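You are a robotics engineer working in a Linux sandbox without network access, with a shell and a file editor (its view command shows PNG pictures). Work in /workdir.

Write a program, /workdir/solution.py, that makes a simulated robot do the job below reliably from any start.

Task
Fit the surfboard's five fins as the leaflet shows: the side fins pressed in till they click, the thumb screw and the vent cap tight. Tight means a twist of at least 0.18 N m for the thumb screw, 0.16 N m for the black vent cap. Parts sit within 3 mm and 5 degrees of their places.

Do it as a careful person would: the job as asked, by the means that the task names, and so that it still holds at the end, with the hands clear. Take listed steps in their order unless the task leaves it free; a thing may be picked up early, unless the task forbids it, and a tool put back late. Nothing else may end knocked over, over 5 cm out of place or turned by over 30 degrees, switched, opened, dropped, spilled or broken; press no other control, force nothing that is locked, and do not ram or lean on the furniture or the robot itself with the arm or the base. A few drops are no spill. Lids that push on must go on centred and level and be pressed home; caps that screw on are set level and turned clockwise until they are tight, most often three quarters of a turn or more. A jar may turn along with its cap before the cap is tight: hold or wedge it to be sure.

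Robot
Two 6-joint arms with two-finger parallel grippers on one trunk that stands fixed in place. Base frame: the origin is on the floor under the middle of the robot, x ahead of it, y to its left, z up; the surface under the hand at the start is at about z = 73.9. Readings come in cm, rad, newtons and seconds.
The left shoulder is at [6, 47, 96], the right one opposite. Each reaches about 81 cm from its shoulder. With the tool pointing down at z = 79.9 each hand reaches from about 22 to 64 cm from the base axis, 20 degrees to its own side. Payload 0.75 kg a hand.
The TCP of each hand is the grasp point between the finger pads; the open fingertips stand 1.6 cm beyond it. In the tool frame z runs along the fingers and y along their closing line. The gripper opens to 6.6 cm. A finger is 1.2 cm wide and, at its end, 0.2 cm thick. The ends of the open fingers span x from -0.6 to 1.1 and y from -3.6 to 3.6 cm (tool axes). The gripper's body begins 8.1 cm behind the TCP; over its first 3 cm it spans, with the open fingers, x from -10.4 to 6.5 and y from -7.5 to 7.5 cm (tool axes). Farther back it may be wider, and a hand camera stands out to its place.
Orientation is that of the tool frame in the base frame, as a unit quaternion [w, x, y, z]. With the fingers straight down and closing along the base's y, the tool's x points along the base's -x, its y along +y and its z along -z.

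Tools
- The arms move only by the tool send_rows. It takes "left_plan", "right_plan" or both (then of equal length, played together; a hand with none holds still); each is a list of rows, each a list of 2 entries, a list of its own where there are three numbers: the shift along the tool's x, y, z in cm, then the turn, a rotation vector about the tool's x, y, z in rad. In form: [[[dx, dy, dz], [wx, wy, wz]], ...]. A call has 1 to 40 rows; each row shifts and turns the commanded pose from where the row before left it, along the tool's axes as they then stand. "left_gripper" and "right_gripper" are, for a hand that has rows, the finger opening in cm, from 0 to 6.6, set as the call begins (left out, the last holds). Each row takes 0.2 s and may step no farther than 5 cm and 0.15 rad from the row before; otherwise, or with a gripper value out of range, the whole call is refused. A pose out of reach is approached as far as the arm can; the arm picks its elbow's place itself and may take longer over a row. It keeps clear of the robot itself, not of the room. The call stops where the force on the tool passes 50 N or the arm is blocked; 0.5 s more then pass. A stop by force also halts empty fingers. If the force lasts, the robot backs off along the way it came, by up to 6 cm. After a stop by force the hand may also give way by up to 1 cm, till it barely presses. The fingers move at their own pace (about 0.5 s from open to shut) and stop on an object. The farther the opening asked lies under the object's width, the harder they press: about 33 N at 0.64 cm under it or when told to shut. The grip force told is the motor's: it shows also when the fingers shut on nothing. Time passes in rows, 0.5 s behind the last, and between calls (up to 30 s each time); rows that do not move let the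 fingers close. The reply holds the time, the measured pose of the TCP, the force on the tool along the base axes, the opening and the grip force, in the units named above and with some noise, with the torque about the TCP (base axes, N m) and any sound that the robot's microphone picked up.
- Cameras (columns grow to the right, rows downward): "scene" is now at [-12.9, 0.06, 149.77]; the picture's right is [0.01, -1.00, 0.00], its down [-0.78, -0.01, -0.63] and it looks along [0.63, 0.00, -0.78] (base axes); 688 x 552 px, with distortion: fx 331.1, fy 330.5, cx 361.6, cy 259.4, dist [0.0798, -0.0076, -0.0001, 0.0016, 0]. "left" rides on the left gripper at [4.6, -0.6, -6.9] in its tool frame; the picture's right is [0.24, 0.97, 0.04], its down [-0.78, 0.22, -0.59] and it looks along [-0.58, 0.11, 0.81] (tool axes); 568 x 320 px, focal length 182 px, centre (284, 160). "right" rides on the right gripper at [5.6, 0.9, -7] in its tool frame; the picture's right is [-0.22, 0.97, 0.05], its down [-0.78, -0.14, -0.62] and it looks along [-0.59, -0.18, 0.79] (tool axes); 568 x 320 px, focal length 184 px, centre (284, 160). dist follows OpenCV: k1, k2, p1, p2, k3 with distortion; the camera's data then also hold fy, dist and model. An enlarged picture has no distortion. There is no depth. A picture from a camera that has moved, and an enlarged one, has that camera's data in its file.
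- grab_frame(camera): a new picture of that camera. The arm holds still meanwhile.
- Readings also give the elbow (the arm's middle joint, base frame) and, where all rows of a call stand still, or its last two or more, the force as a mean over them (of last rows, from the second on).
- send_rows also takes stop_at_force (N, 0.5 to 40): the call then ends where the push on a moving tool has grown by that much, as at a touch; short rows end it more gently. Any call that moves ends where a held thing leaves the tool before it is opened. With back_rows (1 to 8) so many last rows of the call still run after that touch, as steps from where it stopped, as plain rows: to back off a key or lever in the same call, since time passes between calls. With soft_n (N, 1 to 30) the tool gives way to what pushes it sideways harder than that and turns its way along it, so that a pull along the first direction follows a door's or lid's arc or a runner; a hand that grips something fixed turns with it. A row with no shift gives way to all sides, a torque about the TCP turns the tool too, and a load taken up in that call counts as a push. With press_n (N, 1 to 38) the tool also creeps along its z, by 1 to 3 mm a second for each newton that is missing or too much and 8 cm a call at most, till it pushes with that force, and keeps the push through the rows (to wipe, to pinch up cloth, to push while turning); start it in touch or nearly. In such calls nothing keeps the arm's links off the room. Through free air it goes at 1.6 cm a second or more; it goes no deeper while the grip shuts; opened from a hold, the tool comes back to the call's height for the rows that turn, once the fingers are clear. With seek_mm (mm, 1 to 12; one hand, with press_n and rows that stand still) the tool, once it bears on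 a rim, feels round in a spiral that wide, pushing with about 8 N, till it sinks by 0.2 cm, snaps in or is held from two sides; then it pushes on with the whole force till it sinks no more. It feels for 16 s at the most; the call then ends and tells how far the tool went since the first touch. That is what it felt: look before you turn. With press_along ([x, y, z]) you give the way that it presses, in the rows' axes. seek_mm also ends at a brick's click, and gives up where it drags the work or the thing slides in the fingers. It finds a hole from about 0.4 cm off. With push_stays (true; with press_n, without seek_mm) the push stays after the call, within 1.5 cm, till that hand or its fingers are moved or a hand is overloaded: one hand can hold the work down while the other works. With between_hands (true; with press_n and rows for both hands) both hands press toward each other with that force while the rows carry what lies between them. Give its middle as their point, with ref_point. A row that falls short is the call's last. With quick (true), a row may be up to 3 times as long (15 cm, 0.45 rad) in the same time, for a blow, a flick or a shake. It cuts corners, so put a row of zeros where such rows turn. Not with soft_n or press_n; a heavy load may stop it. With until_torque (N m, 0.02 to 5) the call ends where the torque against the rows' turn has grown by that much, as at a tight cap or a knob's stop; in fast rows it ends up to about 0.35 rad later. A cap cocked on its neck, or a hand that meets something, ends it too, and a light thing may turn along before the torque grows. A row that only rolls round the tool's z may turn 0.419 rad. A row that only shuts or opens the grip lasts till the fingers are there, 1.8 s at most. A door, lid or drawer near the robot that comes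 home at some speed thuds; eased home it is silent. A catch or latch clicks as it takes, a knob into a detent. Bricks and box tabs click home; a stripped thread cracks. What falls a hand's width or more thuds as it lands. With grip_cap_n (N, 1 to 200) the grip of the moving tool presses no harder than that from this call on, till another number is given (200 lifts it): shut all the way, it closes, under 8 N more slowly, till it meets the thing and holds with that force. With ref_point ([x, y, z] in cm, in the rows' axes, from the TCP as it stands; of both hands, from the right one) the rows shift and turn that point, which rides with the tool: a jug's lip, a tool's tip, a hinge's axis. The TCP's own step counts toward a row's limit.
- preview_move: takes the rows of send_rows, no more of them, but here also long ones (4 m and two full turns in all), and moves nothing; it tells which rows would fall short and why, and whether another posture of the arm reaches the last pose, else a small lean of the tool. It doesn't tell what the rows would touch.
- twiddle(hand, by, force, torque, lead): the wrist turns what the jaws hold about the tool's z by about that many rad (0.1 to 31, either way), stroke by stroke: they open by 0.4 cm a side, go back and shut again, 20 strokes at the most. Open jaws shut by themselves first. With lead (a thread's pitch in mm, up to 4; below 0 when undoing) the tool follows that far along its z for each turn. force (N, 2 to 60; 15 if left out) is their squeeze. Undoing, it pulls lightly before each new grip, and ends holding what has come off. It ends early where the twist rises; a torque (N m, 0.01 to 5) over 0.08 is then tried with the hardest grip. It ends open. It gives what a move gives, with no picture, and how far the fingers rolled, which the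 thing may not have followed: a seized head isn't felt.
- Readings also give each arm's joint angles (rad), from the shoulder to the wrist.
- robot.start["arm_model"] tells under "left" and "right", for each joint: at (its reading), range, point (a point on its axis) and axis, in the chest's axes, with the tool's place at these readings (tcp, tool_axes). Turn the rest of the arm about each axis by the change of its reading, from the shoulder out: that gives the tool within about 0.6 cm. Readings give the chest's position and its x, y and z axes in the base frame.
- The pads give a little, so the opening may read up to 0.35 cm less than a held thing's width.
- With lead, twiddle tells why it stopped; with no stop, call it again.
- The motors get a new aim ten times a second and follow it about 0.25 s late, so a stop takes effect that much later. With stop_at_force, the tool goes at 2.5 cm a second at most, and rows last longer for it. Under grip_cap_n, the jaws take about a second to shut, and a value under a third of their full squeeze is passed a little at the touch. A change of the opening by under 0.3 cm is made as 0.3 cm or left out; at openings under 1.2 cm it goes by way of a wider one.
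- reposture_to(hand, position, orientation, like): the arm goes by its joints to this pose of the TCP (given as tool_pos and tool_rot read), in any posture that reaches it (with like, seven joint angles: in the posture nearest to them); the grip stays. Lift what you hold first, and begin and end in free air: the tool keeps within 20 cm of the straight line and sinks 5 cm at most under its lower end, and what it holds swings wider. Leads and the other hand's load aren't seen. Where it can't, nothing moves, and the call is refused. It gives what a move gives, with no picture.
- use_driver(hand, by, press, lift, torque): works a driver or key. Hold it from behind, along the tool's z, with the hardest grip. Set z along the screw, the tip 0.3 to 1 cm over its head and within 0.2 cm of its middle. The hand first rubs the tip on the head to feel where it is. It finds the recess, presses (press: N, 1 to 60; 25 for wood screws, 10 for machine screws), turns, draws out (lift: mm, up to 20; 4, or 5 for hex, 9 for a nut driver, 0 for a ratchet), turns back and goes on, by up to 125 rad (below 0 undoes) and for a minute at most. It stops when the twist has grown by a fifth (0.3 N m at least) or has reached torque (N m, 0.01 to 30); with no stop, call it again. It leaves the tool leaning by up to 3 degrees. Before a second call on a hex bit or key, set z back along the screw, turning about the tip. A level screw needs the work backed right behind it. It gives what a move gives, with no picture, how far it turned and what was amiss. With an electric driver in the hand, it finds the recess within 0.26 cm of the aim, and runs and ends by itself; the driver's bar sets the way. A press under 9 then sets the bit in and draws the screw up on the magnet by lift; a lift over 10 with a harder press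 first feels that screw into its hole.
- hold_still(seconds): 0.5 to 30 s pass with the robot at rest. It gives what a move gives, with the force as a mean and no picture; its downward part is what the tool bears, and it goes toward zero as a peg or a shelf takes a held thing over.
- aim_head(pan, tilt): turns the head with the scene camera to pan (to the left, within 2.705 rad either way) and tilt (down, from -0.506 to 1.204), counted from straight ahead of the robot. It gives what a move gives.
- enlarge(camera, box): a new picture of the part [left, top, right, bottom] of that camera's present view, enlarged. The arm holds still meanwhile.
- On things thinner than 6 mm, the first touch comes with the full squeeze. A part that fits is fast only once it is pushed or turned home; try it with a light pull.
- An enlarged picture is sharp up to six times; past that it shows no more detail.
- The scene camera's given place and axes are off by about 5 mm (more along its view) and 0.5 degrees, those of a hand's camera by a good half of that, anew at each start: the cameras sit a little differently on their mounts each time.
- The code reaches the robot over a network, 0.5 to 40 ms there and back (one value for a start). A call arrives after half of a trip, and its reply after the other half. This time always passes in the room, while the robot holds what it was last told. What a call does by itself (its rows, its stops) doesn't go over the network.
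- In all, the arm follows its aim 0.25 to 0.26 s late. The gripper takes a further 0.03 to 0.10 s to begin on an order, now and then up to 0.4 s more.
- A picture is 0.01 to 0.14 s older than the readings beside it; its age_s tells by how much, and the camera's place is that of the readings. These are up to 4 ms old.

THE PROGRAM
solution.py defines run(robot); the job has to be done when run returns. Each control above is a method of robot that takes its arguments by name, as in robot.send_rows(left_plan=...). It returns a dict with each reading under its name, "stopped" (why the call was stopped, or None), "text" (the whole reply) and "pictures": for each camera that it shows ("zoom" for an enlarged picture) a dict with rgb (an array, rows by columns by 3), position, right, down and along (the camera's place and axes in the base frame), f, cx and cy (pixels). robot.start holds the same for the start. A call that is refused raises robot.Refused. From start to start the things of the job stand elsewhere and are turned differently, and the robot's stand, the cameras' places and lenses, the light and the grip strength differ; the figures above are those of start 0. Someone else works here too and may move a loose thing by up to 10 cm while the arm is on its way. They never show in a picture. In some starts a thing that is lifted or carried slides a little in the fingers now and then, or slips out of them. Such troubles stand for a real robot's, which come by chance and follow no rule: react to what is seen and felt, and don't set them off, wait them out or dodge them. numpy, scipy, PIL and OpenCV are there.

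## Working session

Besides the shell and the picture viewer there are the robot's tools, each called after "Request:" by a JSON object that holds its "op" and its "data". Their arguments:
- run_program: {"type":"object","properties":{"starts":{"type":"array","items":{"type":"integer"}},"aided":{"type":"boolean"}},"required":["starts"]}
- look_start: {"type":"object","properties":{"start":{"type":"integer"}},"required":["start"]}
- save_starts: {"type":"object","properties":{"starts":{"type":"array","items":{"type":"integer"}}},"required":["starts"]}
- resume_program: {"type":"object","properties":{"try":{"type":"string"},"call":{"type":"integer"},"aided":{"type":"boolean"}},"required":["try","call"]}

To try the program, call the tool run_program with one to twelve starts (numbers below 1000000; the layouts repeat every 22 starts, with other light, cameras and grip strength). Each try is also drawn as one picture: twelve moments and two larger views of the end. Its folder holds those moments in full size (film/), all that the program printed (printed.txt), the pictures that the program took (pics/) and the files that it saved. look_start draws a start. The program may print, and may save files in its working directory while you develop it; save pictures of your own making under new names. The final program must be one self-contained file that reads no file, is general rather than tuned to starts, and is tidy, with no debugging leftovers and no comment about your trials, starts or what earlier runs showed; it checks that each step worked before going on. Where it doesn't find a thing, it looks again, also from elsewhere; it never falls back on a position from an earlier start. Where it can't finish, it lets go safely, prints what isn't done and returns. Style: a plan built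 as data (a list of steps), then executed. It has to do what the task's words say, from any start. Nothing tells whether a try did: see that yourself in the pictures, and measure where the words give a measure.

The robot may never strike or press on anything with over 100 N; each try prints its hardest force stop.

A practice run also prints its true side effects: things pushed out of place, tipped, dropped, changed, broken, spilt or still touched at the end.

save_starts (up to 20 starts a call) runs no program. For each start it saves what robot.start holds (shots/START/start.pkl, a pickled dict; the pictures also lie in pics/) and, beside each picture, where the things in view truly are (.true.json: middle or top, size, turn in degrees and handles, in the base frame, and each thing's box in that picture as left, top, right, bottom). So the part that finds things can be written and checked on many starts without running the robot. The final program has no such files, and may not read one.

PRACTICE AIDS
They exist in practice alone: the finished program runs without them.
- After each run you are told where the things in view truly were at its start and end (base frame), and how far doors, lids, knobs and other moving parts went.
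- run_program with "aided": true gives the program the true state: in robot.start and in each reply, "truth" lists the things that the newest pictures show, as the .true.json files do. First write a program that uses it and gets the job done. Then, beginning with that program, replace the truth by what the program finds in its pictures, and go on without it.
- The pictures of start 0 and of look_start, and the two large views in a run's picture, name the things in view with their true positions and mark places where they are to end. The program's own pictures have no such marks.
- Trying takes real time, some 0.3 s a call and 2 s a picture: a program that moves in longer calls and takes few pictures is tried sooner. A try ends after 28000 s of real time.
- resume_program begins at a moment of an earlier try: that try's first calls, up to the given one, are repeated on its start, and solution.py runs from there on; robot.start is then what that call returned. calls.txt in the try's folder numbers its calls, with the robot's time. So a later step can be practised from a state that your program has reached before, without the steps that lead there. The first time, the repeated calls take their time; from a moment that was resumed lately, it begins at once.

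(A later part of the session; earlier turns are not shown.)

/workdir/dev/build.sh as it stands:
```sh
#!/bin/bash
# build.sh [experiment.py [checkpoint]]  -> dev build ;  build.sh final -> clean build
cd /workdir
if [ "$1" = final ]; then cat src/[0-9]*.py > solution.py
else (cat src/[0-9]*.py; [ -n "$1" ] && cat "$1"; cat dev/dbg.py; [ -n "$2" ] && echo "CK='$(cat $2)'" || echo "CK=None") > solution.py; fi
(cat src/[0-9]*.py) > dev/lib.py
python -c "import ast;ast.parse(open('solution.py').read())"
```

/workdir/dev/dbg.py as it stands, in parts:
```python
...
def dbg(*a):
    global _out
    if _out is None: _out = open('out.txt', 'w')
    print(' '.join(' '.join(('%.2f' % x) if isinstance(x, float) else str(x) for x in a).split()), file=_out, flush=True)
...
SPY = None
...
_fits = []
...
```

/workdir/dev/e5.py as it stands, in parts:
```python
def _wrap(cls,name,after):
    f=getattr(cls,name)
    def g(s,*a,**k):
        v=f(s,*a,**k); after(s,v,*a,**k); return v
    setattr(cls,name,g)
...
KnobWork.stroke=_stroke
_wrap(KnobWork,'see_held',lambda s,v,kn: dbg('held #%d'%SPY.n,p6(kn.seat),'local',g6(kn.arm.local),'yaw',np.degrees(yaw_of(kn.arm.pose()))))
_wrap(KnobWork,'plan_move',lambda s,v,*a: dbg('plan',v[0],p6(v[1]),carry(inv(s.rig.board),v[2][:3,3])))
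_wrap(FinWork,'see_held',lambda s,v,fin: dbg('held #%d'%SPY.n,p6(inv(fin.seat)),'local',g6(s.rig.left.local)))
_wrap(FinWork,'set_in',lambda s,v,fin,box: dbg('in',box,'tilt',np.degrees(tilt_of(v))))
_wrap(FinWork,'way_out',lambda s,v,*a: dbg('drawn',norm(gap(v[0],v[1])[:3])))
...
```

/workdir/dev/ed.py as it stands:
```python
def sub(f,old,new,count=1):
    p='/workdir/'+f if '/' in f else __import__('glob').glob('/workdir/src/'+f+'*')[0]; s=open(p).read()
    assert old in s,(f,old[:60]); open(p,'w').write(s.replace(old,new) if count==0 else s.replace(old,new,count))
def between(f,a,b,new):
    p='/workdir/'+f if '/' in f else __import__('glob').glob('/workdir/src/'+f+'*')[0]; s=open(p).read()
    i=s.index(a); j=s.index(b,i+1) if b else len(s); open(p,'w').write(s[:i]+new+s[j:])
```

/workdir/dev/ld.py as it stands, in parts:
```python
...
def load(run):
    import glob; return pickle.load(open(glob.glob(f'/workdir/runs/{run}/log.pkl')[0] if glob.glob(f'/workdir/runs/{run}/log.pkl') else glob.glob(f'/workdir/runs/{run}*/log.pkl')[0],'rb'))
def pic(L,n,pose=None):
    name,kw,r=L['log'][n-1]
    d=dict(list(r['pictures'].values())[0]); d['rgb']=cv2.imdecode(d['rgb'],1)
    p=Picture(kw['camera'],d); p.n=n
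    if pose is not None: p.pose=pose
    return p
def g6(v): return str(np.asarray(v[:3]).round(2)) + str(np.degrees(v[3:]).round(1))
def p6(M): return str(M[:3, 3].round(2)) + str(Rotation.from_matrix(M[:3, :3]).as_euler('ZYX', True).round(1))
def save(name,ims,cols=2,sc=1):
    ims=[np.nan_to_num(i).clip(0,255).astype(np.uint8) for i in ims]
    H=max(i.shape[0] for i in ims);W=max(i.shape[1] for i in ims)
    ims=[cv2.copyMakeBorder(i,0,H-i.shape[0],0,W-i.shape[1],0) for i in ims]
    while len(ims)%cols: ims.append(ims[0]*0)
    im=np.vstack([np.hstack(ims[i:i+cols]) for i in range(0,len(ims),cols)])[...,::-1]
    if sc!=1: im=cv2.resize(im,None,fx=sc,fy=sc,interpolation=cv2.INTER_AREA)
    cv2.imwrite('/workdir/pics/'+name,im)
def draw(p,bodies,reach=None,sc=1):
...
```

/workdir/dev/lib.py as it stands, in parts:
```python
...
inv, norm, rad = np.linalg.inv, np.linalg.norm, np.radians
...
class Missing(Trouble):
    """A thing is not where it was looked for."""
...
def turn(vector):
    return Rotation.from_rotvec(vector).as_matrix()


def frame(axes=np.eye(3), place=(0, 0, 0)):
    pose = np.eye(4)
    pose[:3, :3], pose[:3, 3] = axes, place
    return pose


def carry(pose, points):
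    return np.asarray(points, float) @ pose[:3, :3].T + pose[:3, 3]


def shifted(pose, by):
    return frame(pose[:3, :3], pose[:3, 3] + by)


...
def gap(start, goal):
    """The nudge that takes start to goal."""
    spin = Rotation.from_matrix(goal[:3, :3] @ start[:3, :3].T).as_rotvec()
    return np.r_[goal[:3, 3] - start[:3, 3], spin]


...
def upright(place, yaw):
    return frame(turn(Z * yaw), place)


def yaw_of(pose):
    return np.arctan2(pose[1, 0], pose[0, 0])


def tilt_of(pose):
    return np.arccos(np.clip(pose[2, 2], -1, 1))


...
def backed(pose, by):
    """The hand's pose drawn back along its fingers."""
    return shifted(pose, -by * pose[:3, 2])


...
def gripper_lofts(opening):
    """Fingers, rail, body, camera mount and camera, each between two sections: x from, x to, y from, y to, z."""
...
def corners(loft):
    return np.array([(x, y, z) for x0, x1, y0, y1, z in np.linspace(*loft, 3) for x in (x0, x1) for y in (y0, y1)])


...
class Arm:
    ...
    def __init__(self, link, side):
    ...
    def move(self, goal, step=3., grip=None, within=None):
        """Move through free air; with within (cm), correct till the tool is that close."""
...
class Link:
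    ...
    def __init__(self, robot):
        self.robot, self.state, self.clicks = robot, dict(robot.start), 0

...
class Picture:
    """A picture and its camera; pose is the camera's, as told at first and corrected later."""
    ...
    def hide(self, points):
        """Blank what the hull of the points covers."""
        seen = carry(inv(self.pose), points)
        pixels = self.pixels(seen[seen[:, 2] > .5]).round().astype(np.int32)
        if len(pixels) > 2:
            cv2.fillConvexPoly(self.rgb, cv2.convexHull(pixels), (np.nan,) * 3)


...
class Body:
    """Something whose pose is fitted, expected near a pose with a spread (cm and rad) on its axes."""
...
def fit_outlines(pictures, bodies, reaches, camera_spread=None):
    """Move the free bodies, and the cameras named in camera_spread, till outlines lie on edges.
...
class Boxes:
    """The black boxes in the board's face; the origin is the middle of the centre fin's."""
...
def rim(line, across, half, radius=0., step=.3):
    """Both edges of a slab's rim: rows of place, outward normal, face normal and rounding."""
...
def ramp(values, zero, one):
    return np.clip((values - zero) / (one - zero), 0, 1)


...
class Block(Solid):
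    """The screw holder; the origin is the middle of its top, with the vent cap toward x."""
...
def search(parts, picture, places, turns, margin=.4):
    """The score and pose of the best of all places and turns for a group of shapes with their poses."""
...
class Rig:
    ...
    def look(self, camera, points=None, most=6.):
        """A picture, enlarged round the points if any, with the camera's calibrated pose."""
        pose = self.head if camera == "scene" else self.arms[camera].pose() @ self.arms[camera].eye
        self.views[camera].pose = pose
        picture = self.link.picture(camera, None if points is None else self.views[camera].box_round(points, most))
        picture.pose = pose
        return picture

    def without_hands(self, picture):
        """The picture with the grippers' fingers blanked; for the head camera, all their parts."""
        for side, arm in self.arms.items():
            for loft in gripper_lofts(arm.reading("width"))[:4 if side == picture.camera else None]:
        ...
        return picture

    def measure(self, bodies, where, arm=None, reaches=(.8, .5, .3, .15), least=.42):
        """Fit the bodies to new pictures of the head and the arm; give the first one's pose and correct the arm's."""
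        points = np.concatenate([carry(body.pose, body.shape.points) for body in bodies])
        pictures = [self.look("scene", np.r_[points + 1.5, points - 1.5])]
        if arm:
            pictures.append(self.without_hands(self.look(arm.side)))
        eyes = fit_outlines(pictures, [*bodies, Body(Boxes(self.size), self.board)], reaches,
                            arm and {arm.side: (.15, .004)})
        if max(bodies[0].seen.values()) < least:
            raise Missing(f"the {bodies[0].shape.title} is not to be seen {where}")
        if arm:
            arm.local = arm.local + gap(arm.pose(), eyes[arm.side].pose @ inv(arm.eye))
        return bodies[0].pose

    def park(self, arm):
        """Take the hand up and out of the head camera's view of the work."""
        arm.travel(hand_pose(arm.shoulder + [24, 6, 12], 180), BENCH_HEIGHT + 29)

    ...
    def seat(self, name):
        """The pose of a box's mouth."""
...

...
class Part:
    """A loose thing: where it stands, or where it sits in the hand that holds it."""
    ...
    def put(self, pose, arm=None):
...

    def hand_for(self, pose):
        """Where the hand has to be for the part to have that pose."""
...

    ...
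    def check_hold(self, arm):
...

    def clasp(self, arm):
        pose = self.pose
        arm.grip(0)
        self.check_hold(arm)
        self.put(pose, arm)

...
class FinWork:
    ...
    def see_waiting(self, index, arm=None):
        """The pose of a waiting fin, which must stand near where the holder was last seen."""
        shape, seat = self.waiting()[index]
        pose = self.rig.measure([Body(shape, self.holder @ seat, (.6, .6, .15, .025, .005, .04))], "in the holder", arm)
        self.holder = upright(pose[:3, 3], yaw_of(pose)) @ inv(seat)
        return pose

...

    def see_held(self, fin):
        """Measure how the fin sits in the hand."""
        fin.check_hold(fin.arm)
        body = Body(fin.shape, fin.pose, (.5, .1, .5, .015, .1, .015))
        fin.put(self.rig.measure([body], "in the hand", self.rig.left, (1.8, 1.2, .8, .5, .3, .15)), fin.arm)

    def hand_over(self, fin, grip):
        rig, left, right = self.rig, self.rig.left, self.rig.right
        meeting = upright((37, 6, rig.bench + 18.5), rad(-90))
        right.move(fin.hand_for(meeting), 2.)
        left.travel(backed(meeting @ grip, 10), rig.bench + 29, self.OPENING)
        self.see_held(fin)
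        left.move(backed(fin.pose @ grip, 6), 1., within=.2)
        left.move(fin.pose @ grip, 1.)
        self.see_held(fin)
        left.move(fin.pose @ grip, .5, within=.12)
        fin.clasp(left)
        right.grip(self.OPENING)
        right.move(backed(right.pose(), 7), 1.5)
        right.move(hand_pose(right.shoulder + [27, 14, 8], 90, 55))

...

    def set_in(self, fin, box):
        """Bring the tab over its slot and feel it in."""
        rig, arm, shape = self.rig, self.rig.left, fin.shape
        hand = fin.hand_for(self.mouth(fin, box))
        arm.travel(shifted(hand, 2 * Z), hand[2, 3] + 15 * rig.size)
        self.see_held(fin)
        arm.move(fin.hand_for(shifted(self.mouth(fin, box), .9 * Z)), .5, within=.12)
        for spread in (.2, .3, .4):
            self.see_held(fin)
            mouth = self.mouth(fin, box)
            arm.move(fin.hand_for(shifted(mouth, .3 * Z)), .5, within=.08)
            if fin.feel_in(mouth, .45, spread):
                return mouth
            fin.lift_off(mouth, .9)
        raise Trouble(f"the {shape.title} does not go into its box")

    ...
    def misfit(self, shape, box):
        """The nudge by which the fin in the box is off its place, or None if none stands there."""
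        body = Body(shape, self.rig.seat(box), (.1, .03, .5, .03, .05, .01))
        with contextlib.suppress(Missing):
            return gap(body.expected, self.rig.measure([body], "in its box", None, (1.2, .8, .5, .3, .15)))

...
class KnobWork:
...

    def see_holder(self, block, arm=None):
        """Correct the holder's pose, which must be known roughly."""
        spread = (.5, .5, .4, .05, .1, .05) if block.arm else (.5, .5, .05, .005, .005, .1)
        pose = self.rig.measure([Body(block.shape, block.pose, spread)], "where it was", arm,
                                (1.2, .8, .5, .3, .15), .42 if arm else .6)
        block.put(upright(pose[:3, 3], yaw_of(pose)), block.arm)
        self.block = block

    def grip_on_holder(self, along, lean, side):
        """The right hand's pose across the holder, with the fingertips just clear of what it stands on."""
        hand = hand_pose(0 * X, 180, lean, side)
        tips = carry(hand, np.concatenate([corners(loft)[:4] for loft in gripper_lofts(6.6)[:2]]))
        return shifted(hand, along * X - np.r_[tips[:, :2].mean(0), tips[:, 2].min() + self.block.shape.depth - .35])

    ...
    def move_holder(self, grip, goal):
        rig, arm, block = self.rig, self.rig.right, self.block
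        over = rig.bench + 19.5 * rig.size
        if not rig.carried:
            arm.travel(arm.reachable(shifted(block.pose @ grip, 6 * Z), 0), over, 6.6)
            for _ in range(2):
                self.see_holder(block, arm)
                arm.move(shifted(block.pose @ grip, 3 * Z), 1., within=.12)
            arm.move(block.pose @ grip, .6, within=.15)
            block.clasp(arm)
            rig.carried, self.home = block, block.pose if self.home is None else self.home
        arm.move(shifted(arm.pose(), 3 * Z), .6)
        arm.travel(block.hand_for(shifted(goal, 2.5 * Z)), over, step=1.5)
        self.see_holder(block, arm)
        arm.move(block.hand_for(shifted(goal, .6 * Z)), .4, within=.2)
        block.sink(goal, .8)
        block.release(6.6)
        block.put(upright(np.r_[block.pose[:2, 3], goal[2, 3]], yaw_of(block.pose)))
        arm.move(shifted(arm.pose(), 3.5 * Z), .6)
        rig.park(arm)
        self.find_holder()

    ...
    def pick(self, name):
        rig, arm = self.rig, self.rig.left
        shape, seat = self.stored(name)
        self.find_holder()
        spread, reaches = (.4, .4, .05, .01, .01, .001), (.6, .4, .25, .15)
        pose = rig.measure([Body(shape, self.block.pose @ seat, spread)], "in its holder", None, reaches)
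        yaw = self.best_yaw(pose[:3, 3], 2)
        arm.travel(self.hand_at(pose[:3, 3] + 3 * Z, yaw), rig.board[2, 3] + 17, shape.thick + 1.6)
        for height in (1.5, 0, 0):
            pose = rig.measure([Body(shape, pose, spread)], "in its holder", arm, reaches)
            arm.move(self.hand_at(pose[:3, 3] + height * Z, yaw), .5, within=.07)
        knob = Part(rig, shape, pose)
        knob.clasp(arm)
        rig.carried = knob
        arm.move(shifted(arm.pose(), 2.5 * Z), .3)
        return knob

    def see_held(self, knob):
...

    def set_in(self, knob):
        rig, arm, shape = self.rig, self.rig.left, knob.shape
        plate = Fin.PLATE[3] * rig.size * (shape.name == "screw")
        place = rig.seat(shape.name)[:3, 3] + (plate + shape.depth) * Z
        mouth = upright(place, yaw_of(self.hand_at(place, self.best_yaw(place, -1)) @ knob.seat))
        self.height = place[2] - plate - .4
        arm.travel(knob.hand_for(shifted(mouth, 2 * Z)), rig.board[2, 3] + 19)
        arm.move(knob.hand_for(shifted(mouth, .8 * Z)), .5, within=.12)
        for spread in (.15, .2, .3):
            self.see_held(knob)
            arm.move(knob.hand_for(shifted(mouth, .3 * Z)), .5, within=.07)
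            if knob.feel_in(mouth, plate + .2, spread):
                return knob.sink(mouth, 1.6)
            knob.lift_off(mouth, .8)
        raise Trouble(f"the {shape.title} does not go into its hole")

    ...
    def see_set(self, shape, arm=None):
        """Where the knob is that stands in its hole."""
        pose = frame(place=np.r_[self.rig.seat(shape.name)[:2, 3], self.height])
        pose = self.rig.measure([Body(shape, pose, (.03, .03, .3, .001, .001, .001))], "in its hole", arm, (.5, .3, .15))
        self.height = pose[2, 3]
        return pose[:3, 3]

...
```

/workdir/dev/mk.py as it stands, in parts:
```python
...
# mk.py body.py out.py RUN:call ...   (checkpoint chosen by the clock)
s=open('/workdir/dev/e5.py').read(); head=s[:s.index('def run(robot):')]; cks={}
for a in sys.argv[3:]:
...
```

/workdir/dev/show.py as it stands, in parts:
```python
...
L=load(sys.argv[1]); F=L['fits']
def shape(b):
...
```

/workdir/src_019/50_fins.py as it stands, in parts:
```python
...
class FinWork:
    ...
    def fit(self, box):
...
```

View /workdir/pics/a.png

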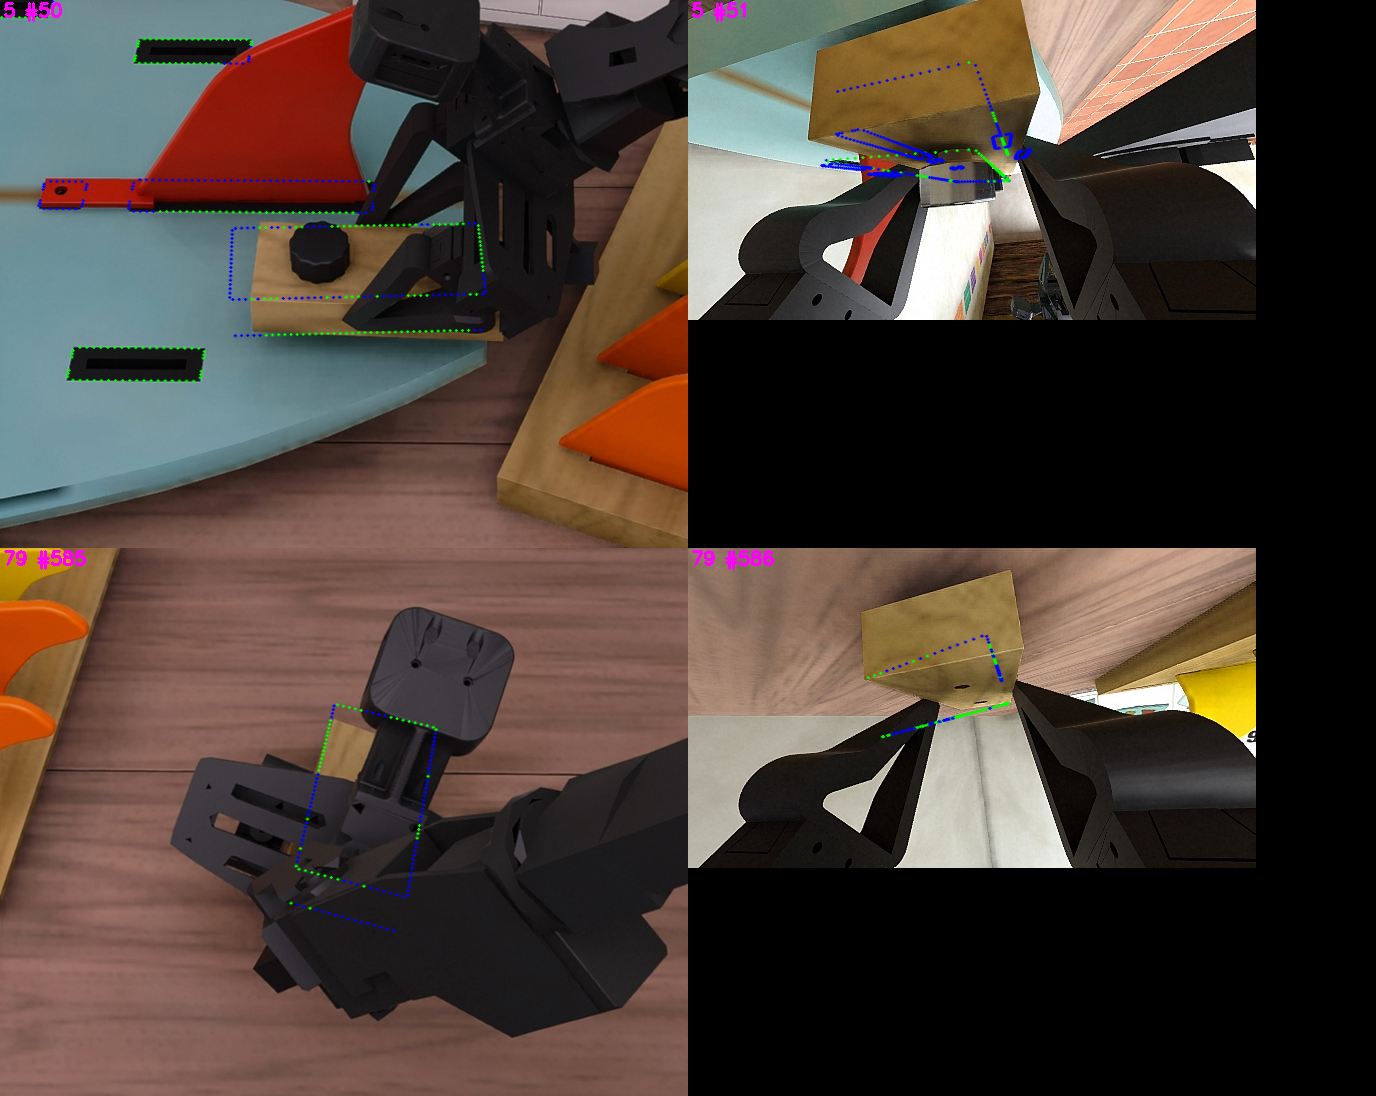

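```bash
cd /workdir/dev && cp -r ../src ../src_020 && python - <<'E'
from ed import *
between('40','    def measure(','    def park(','''    def measure(self, body, where, arm=None, reaches=(.8, .5, .3, .15), least=.42, guesses=()):
        """Fit the body to new pictures of the head and the arm; give its pose and correct the arm's.

        If it fits badly where it is expected, the guesses are tried as its poses too."""
        points = carry(body.pose, body.shape.points)
        pictures = [self.look("scene", np.r_[points + 1.5, points - 1.5])]
        if arm:
            pictures.append(self.without_hands(self.look(arm.side)))
        eye, fits = pictures[-1].pose, []
        for guess in (body.pose, *guesses):
            body.pose, pictures[-1].pose = guess, eye
            fit_outlines(pictures, [body, Body(Boxes(self.size), self.board)], reaches, arm and {arm.side: (.15, .004)})
            fits.append((sum(body.seen.values()) + .1 * (not fits), max(body.seen.values()), body.pose, pictures[-1].pose))
            if fits[-1][1] > .75:
                break
        _, seen, pose, eye = max(fits, key=lambda fit: fit[0])
        if seen < least:
            raise Missing(f"the {body.shape.title} is not to be seen {where}")
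        if arm:
            arm.local = arm.local + gap(arm.pose(), eye @ inv(arm.eye))
        return pose

''')
sub('45','''    def clasp(self, arm):''','''    def see_in_hand(self, viewer, spread, reaches, least=.42):
        """Measure how the part sits in the fingers, in which it may have slid or swung."""
        self.check_hold(self.arm)
        pads = backed(self.arm.pose(), -1)
        slides = itertools.product((0, reaches[0], -reaches[0]), (0, reaches[0], -reaches[0]), (0, .2, -.2))
        guesses = [pads @ frame(turn(swing * Y), (x, 0, z)) @ inv(pads) @ self.pose for x, z, swing in slides]
        body = Body(self.shape, self.pose, spread)
        self.put(self.rig.measure(body, "in the hand", viewer, reaches, least, guesses[1:]), self.arm)

    def clasp(self, arm):''')
sub('50','self.rig.measure([Body(shape, self.holder @ seat, (.6, .6, .15, .025, .005, .04))], "in','self.rig.measure(Body(shape, self.holder @ seat, (.6, .6, .15, .025, .005, .04)), "in')
between('50','    def see_held(','    def hand_over(','''    def see_held(self, fin):
        fin.see_in_hand(self.rig.left, (.5, .1, .5, .015, .1, .015), (1.8, 1.2, .8, .5, .3, .15))

''')
sub('50','measure([body], "in its box"','measure(body, "in its box"')
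between('60','    def see_holder(','    def grip_on_holder(','''    def see_holder(self, block, arm=None):
        """Correct the standing holder's pose, which must be known roughly."""
        body = Body(block.shape, block.pose, (.5, .5, .05, .005, .005, .1))
        pose = self.rig.measure(body, "where it was", arm, (1.2, .8, .5, .3, .15), .42 if arm else .6)
        block.put(upright(pose[:3, 3], yaw_of(pose)))
        self.block = block

''')
sub('60','''        self.see_holder(block, arm)
        arm.move(block.hand_for(shifted(goal, .6''','''        block.see_in_hand(arm, (.7, .15, .5, .02, .12, .02), (1.2, .8, .5, .3, .15), 0)
        arm.move(block.hand_for(shifted(goal, .6''')
between('60','    def see_held(','    def set_in(','')
sub('60','self.see_held(knob)','knob.see_in_hand(arm, (.2, .2, .2, .02, .02, .001), (.6, .4, .25, .15), .3)')
sub('60','measure([Body(shape, self.block.pose @ seat, spread)],','measure(Body(shape, self.block.pose @ seat, spread),')
sub('60','measure([Body(shape, pose, spread)],','measure(Body(shape, pose, spread),')
sub('60','measure([Body(shape, pose, (.03, .03, .3, .001, .001, .001))],','measure(Body(shape, pose, (.03, .03, .3, .001, .001, .001)),')
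sub('dev/e5.py',"_wrap(KnobWork,'see_held',lambda s,v,kn: dbg('held #%d'%SPY.n,p6(kn.seat),'local',g6(kn.arm.local),'yaw',np.degrees(yaw_of(kn.arm.pose()))))\n","""def _sih(s,viewer,*a,f=Part.see_in_hand):
    b=s.seat; n=len(_fits); f(s,viewer,*a); dbg('held #%d'%SPY.n,s.shape.name,'slid',g6(gap(frame(place=Z),s.seat@inv(b)@frame(place=Z))),'local',viewer.local[:3],len(_fits)-n,*[np.array(list(x['bodies'][0][6].values())) for x in (_fits[n],max(_fits[n:],key=lambda x:sum(x['bodies'][0][6].values())))])
Part.see_in_hand=_sih
""")
sub('dev/e5.py',"_wrap(FinWork,'see_held',lambda s,v,fin: dbg('held #%d'%SPY.n,p6(inv(fin.seat)),'local',g6(s.rig.left.local)))\n","")
E
grep -n "measure(\[" ../src/*.py; cd .. && dev/build.sh dev/e5.py && cd dev && cat > t10.py <<'E'
from show import *
import glob,time
# refit the held block with guesses
ims=[]
for d in sorted(glob.glob('/workdir/runs/02[03]*')):
    run=d.split('/')[-1]; L=load(run); last=-99
    for f in L['fits']:
        b=f['bodies'][0]
        if b[0]=='Block' and b[5] is not None and b[5][2]>.3 and f['n']>last+40:
            last=f['n']
            P=[pic(L,n,bf) for n,c,bf,af in f['pics']]; eye=P[1].pose
            told=Picture('right',L['start']['pictures']['right']).pose; w,x,y,z=L['start']['right_tool_rot']; E=inv(frame(Rotation.from_quat([x,y,z,w]).as_matrix(),L['start']['right_tool_pos']))@told
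            hand=eye@inv(E); pads=backed(hand,-1)
            for loft in gripper_lofts(5*b[2]-.1)[:4]: P[1].hide(carry(hand,corners(loft)))
            res=[]; t=time.time()
            for x,z,sw in itertools.product((0,1.2,-1.2),(0,1.2,-1.2),(0,.2,-.2)):
                B=Body(Block(b[2]),b[3],(.7,.15,.5,.02,.12,.02)); B.pose=pads@frame(turn(sw*Y),(x,0,z))@inv(pads)@b[3]; P[1].pose=eye
                fit_outlines(P,[B,Body(Boxes(b[2]),f['bodies'][1][3])],f['reaches'],f['cs']); res.append((sum(B.seen.values()),B,P[1].pose))
            best=max(res,key=lambda r:r[0])
            rel=lambda B: g6((gap(b[3],B.pose).reshape(2,3)@b[3][:3,:3]).ravel())
            print(run,f['n'],'lean %.0f'%(180-np.degrees(tilt_of(hand))),np.round(list(res[0][1].seen.values()),2),rel(res[0][1]),'|',np.round(list(best[1].seen.values()),2),rel(best[1]) if best[0]>res[0][0]+.1 else '','%.1fs'%(time.time()-t))
            if best[0]>res[0][0]+.1: P[1].pose=best[2]; ims+=[draw(p,[best[1]],.15) for p in P]
save('a.png',ims[:12],4,.55)
E
python t10.py 020_start5
```

```text
020_start0 141 lean 48 [0.66 0.45] [-0.84 -0.21 -0.5 ][-1.1  3.6 -3. ] | [0.32 0.95] [-0.04 -0.75 -1.58][ 0.2 15.9 -1.4] 2.3s
020_start0 915 lean 49 [0.57 0.5 ] [ 0.23 -0.1   0.29][ 0.4 -1.4  0.3] | [0.64 0.6 ] [ 1.12 -0.32 -0.3 ][-0.2  5.7 -2.2] 2.1s
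020_start1 142 lean 48 [0.59 0.5 ] [ 0.1  -0.43 -0.03][-0.1  0.7 -0.8] | [0.59 0.5 ]  2.2s
020_start1 549 lean 48 [0.71 0.71] [-0.09  0.   -0.18][-0.2  0.3  1. ] | [0.71 0.71]  1.9s
020_start12 155 lean 10 [0.68 0.66] [-0.15 -0.02 -0.07][-0.2 -0.2  0.3] | [0.68 0.66]  2.0s
020_start12 993 lean 48 [0.65 0.83] [ 0.31  0.09 -0.19][-0.3  2.9 -1.6] | [0.69 0.85]  1.9s
020_start14 168 lean 19 [0.61 0.71] [0.09 0.17 0.06][ 0.6 -0.4 -0. ] | [0.64 0.71]  2.2s
020_start14 606 lean 20 [0.38 0.54] [0.16 0.04 0.01][-0.7 -5.1 -1. ] | [0.42 0.69] [ 0.05  0.13 -0.05][-0.5 -0.1 -0.1] 2.1s
020_start18 169 lean 39 [0.56 0.52] [ 0.05  0.07 -0.18][0.3 0.1 0.2] | [0.56 0.52]  2.4s
020_start18 558 lean 49 [0.56 0.54] [ 0.3   0.07 -0.62][-0.9  0.3 -1.6] | [0.56 0.54]  2.3s
020_start19 148 lean 10 [0.7  0.53] [ 0.3  -0.03  0.04][-0.5 -0.1 -0.1] | [0.76 0.53]  2.0s/workdir/dev/ld.py:23: RuntimeWarning: invalid value encountered in cast
  im=cv2.resize(p.rgb,None,fx=sc,fy=sc,interpolation=cv2.INTER_CUBIC).clip(0,255).astype(np.uint8)
Traceback (most recent call last):
  File "/workdir/dev/t10.py", line 11, in <module>
    P=[pic(L,n,bf) for n,c,bf,af in f['pics']]; eye=P[1].pose
                                                    ~^^^
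IndexError: list index out of range
```

View /workdir/pics/a.png

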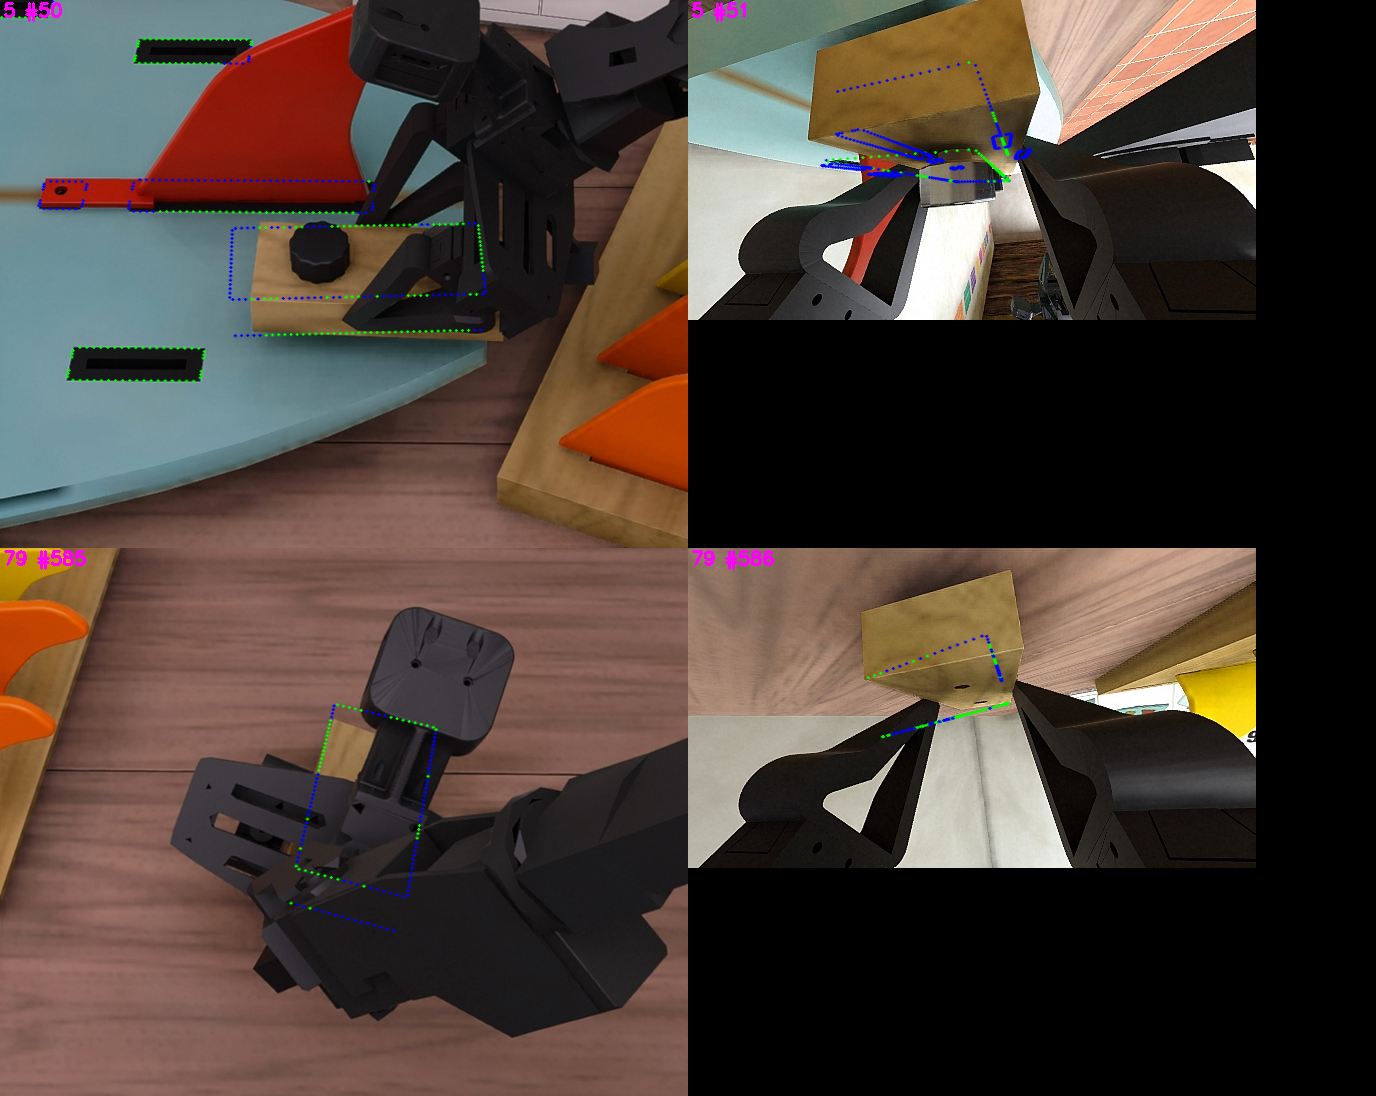

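```bash
cd /workdir/dev && python show.py 023_start5 4 .62 3s 3 4 5s; python - <<'E'
from ld import *
import glob
for d in sorted(glob.glob('/workdir/runs/02[03]*')):
    run=d.split('/')[-1]; L=load(run); s=''
    for f in L['fits']:
        b=f['bodies'][0]
        if b[0]=='Block' and len(f['pics'])==2 and b[5][2]<.3:
            s+=' | '+str((gap(b[3],b[4])[:3]@b[3][:3,:3])[:2].round(1))+' e%.1f'%norm(gap(f['pics'][1][2],f['pics'][1][3])[:3])+' %.1f %.1f'%tuple(b[6].values())
    print(run,s)
E
```

```text
020_start0  | [ 0. -0.] e0.4 0.5 0.4 | [0.3 0. ] e0.5 0.5 0.4 | [ 0. -0.] e0.2 0.9 0.7 | [ 0. -0.] e0.1 0.8 1.0
020_start1  | [ 0. -0.] e0.2 0.8 0.7 | [ 0. -0.] e0.1 0.7 0.7 | [-0.  0.] e0.0 0.9 0.9 | [-0. -0.] e0.0 0.8 1.0
020_start11 
020_start12  | [0. 0.] e0.2 0.8 1.0 | [ 0. -0.] e0.0 0.8 1.0 | [0. 0.] e0.1 0.4 0.9 | [-0. -0.] e0.1 0.6 0.8 | [-0.  0.] e0.1 0.9 1.0 | [-0. -0.] e0.1 0.8 1.0
020_start14  | [-0. -0.] e0.1 1.0 0.7 | [-0. -0.] e0.0 0.8 0.8 | [-0.  0.] e0.1 0.9 1.0 | [-0.  0.] e0.0 0.8 1.0
020_start18  | [0. 0.] e0.2 0.7 0.6 | [-0.  0.] e0.1 0.5 0.6 | [-0.  0.] e0.2 0.8 0.7 | [-0.   0.1] e0.6 0.7 0.6
020_start19  | [-0. -0.] e0.3 1.0 1.0 | [-0. -0.] e0.1 1.0 0.9 | [-0.  0.] e0.2 0.5 0.6 | [ 0. -0.] e0.3 0.4 0.7 | [-0.  0.] e0.4 0.4 0.8 | [-0. -0.] e0.1 0.5 0.8 | [0. 0.] e0.2 0.9 0.9 | [-0. -0.] e0.1 0.8 0.9
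020_start2  | [-0.  0.] e0.1 0.4 0.8 | [0. 0.] e0.1 0.4 0.9 | [ 0. -0.] e0.1 0.9 0.9 | [ 0. -0.] e0.1 0.8 1.0
020_start21  | [0.  0.1] e0.1 0.3 0.6 | [-0.3  0. ] e0.2 0.1 0.7 | [0. 0.] e0.2 0.8 0.7 | [-0.  0.] e0.1 0.6 0.9
020_start5  | [0.7 0. ] e0.2 0.2 0.6 | [-0.7  0. ] e0.2 0.2 0.6 | [-0. -0.] e0.2 0.7 0.7 | [0. 0.] e0.0 0.6 0.9
020_start7  | [-0.  0.] e0.1 0.6 0.6 | [0. 0.] e0.2 0.5 0.7 | [-0. -0.] e0.1 0.9 0.7 | [-0. -0.] e0.1 0.8 0.8
020_start9  | [-0.  0.] e0.3 0.8 0.5 | [ 0. -0.] e0.1 0.7 0.6 | [ 1.1 -0. ] e0.1 0.9 0.7 | [ 0. -0.] e0.0 0.6 0.8
023_start5  | [ 0.7 -0. ] e0.3 0.2 0.6 | [-0. -0.] e0.3 0.1 0.5
```

View /workdir/pics/a.png

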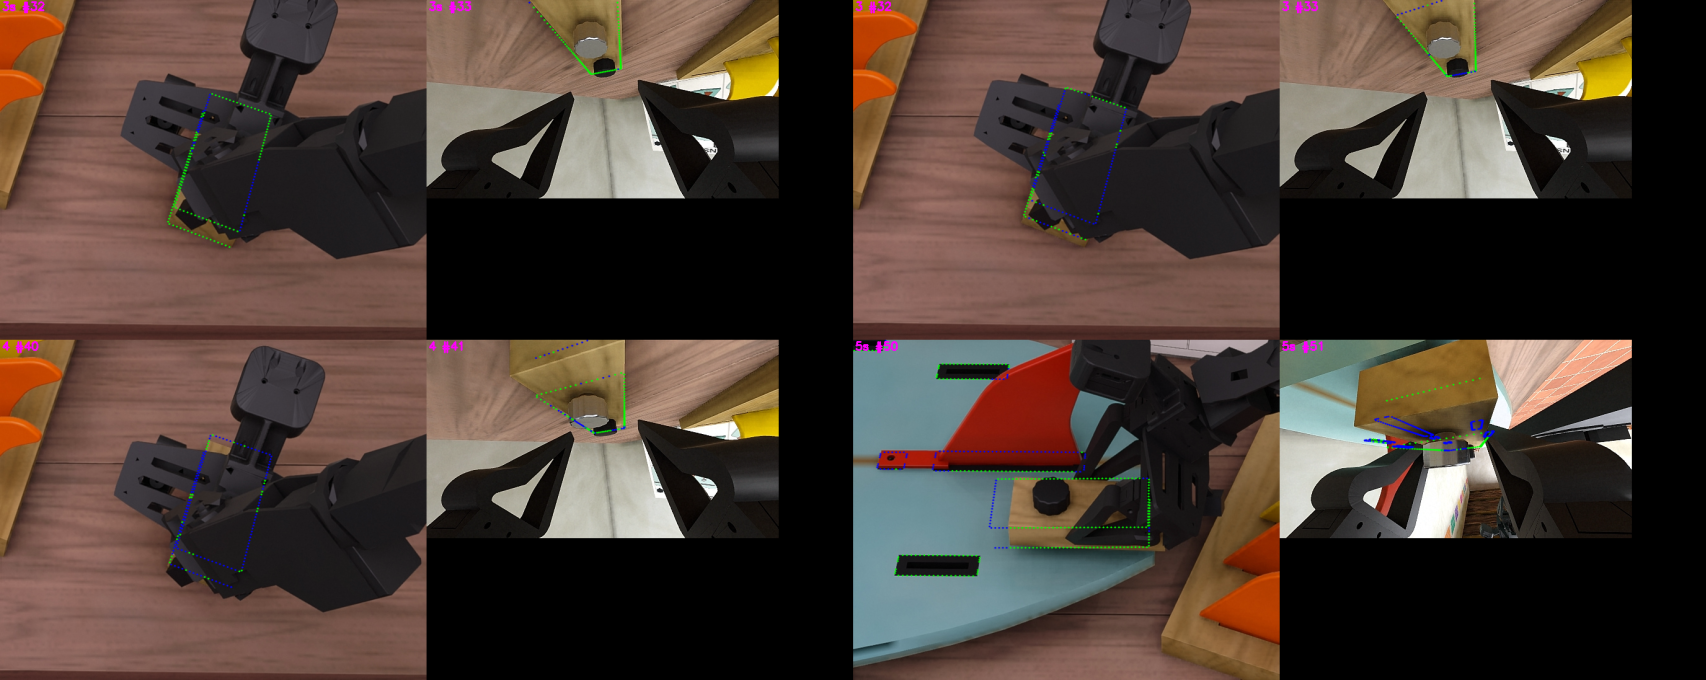

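```bash
cd /workdir/dev && python - <<'E'
from ed import *
between('37','''    def __init__(self, size):
        round_top''','def search(','''    def __init__(self, size):
        half = np.array([self.LENGTH, self.WIDTH, self.HEIGHT]) / 2
        edges = rim(half * [(1, 1, -1), (-1, 1, -1), (-1, -1, -1), (1, -1, -1), (1, 1, -1)], Z, half[2])
        for end in ([(-1, 0, -2), (-1, 0, 0)], [(1, 0, 0), (1, 0, -2)]):
            edges += rim(half * end, Y, half[1])
        super().__init__("screw holder", size, edges)
        self.thick, self.depth, self.title = size * self.WIDTH, size * self.HEIGHT, self.name
        self.colour = None      # of its top, once it has been seen

    def likeness(self, colours):
        return ramp(norm(colours - self.colour, axis=-1), 60, 10)

    def fitting(self, inside, outside):
        wooden = ramp((inside[..., 0] - inside[..., 2]) / (inside.max(-1) + 8), .08, .22)
        return wooden * super().fitting(inside, outside)


''')
E
cd .. && dev/build.sh dev/e5.py && cd dev && cat > t10.py <<'E'
from show import *
import glob,time,warnings
warnings.simplefilter('ignore')
# refit all block fits, chaining the correction
ims=[]
for d in sorted(glob.glob('/workdir/runs/02[03]*')):
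    run=d.split('/')[-1]; L=load(run); s=''; fix=np.eye(4); last=-99
    for f in L['fits']:
        b=f['bodies'][0]
        if b[0]!='Block': continue
        P=[pic(L,n,bf) for n,c,bf,af in f['pics']]; held=b[5][2]>.3
        if len(P)==2:
            if held and f['n']<last+40: continue
            eye=P[1].pose
            told=Picture('right',L['start']['pictures']['right']).pose; w,x,y,z=L['start']['right_tool_rot']; E=inv(frame(Rotation.from_quat([x,y,z,w]).as_matrix(),L['start']['right_tool_pos']))@told
            hand=eye@inv(E); pads=backed(hand,-1)
            for loft in gripper_lofts(5*b[2]-.1 if held else 6.6)[:4]: P[1].hide(carry(hand,corners(loft)))
        else: fix=np.eye(4)
        start=b[3]@fix; res=[]
        for x,z,sw in itertools.product((0,1.2,-1.2),(0,1.2,-1.2),(0,.2,-.2)) if held and len(P)==2 else [(0,0,0)]:
            B=Body(Block(b[2]),start,(.7,.15,.5,.02,.12,.02) if held else b[5])
            if held and len(P)==2: B.pose=pads@frame(turn(sw*Y),(x,0,z))@inv(pads)@start; P[1].pose=eye; last=f['n']
            fit_outlines(P,[B,Body(Boxes(b[2]),f['bodies'][1][3])],f['reaches'],f['cs']); res.append((sum(B.seen.values()),B,P[-1].pose))
            if max(B.seen.values())>.75: break
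        best=max(res,key=lambda r:r[0]); B=res[0][1]; fix=inv(b[4])@B.pose
        rel=lambda B: ','.join('%.1f'%v for v in (gap(start,B.pose)[:3]@start[:3,:3])[:2+held])
        s+=(' |H ' if held else ' | ')+(rel(B) if len(P)==2 else '%d>'%(100*max(b[6].values())))+' '+'/'.join('%d'%(100*v) for v in B.seen.values())
        if best[0]>res[0][0]+.1: P[1].pose=best[2]; ims+=[draw(p,[best[1]],.15) for p in P]; s+=' => '+rel(best[1])+' '+'/'.join('%d'%(100*v) for v in best[1].seen.values())
    print(run[2:],s)
if ims: save('a.png',ims[:12],4,.55)
E
python t10.py 020_start5
```

```text
0_start0  | 100> 98 | 0.1,0.3 34/19 | -0.0,-0.3 48/33 |H -0.7,-0.1,-0.4 57/47 => -0.8,0.1,-0.1 62/53 | 95> 91 | 97> 93 | 94> 89 | 98> 96 | 0.0,-0.0 85/66 | 0.0,-0.0 75/99 |H 0.4,-0.1,0.2 49/60 | 100> 98
0_start1  | 88> 84 | 0.0,-0.0 78/56 | 0.0,-0.0 67/72 |H 0.1,-0.4,0.1 52/54 | 90> 88 | 90> 89 | 95> 94 | 100> 100 | 0.0,-0.0 90/80 | -0.0,-0.0 79/98 |H -0.1,0.0,-0.2 67/68 | 89> 90
0_start11 
0_start12  | 76> 73 | 0.0,0.0 76/86 | 0.0,-0.0 76/90 |H -0.1,-0.0,-0.1 67/65 | 98> 98 | 0.0,0.0 45/82 | -0.0,0.0 45/74 | 96> 89 | 97> 92 | 99> 93 | 98> 96 | -0.0,0.0 88/99 | -0.0,-0.0 78/98 |H 0.8,0.1,-0.1 45/68 | 97> 94
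0_start14  | 95> 95 | -0.0,-0.0 94/60 | -0.0,-0.0 73/74 |H 0.1,0.2,0.0 61/74 | 90> 90 | 92> 89 | 95> 94 | 100> 100 | -0.0,0.0 88/99 | -0.0,0.0 78/98 |H 0.0,0.2,-0.0 41/72 | 94> 91
0_start18  | 25> 15 | 14> 16 | 97> 92 | -0.0,0.0 59/52 | -0.0,-0.0 48/57 |H 0.1,0.1,-0.2 42/51 | 91> 92 | 91> 92 | 93> 94 | 99> 99 | -0.0,0.0 73/64 | -0.0,0.0 65/69 |H 0.3,0.1,-0.6 48/64 | 95> 92
0_start19  | 98> 96 | -0.0,-0.0 98/98 | -0.0,-0.0 96/88 |H 0.4,-0.1,-0.0 56/36 | 98> 97 | -0.0,0.0 42/49 | 0.0,0.0 41/70 |H 2> 3 | 97> 94 | -0.0,0.0 38/76 | -0.0,-0.0 43/77 |H -0.1,-0.2,-0.2 70/73 | 94> 94 | 94> 93 | 97> 96 | 99> 100 | 0.0,0.0 87/84 | 0.0,-0.0 79/91 |H 0.2,-0.1,0.2 40/76 | 97> 96
0_start2  | 100> 100 | -0.0,0.0 35/80 | 0.0,0.0 34/92 |H -0.0,-0.0,-0.2 67/65 | 93> 93 | 93> 93 | 95> 94 | 98> 99 | 0.0,-0.0 84/88 | 0.0,-0.0 80/100 |H 0.0,-0.1,0.0 31/66 | 100> 100
0_start21  | 88> 87 | -0.0,0.0 25/49 | -0.2,-0.1 9/60 |H 0.1,-0.1,0.1 58/49 | 95> 95 | 95> 94 | 100> 97 | 100> 100 | 0.0,0.0 79/58 | -0.0,0.0 61/86 |H 0.0,0.0,0.1 15/56 | 95> 93
0_start5  | 78> 80 | 0.0,0.0 24/50 | -0.3,-0.2 9/56 |H 0.3,0.0,0.0 52/37 | 86> 86 | 85> 85 | 95> 95 | 99> 99 | -0.0,-0.0 74/66 | 0.0,0.0 58/88 |H 0.1,0.1,-1.0 15/52
0_start7  | 81> 83 | 0.0,0.0 64/49 | 0.0,-0.0 46/61 |H 0.0,-0.1,-0.2 60/54 | 91> 90 | 93> 91 | 96> 93 | 100> 100 | -0.0,-0.0 86/58 | -0.0,-0.0 73/78 |H 0.2,-0.2,0.0 43/68 | 83> 84
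0_start9  | 93> 88 | -0.0,0.0 78/45 | 0.0,-0.0 63/49 |H 0.0,-0.1,-0.1 51/48 | 80> 94 | 82> 94 | 84> 96 | 83> 100 | -0.0,-0.0 82/54 | 0.0,-0.0 63/70 |H -0.0,-0.1,-0.6 62/63 | 94> 94Traceback (most recent call last):
  File "/workdir/dev/t10.py", line 15, in <module>
    told=Picture('right',L['start']['pictures']['right']).pose; w,x,y,z=L['start']['right_tool_rot']; E=inv(frame(Rotation.from_quat([x,y,z,w]).as_matrix(),L['start']['right_tool_pos']))@told
                         ~~~~~~~~~~~~~~~~~~~~~~^^^^^^^^^
KeyError: 'right'
```

```bash
cd /workdir/dev && python show.py 020_start0 115-145; python show.py 020_start0 4 .62 44s 45s 46s 46 2>&1 | tail -1
```

```text
43 #115 ['s'] [('red!', {'s': 0.81}), ('Boxes', {'s': 0.46})]
44 #118 ['s'] [('orange!', {'s': 0.74}), ('Boxes', {'s': 0.0})]
45 #120 ['s'] [('screw holder', {'s': 1.0}), ('Boxes', {'s': 0.0})]
46 #124 ['s', 'r'] [('screw holder', {'s': 0.53, 'r': 0.42}), ('Boxes', {'s': 0.0, 'r': 0.0})]
47 #132 ['s', 'r'] [('screw holder', {'s': 0.5, 'r': 0.38}), ('Boxes', {'s': 0.0, 'r': 0.0})]
48 #141 ['s', 'r'] [('screw holder', {'s': 0.64, 'r': 0.32}), ('Boxes', {'s': 0.35, 'r': 0.08})]
```

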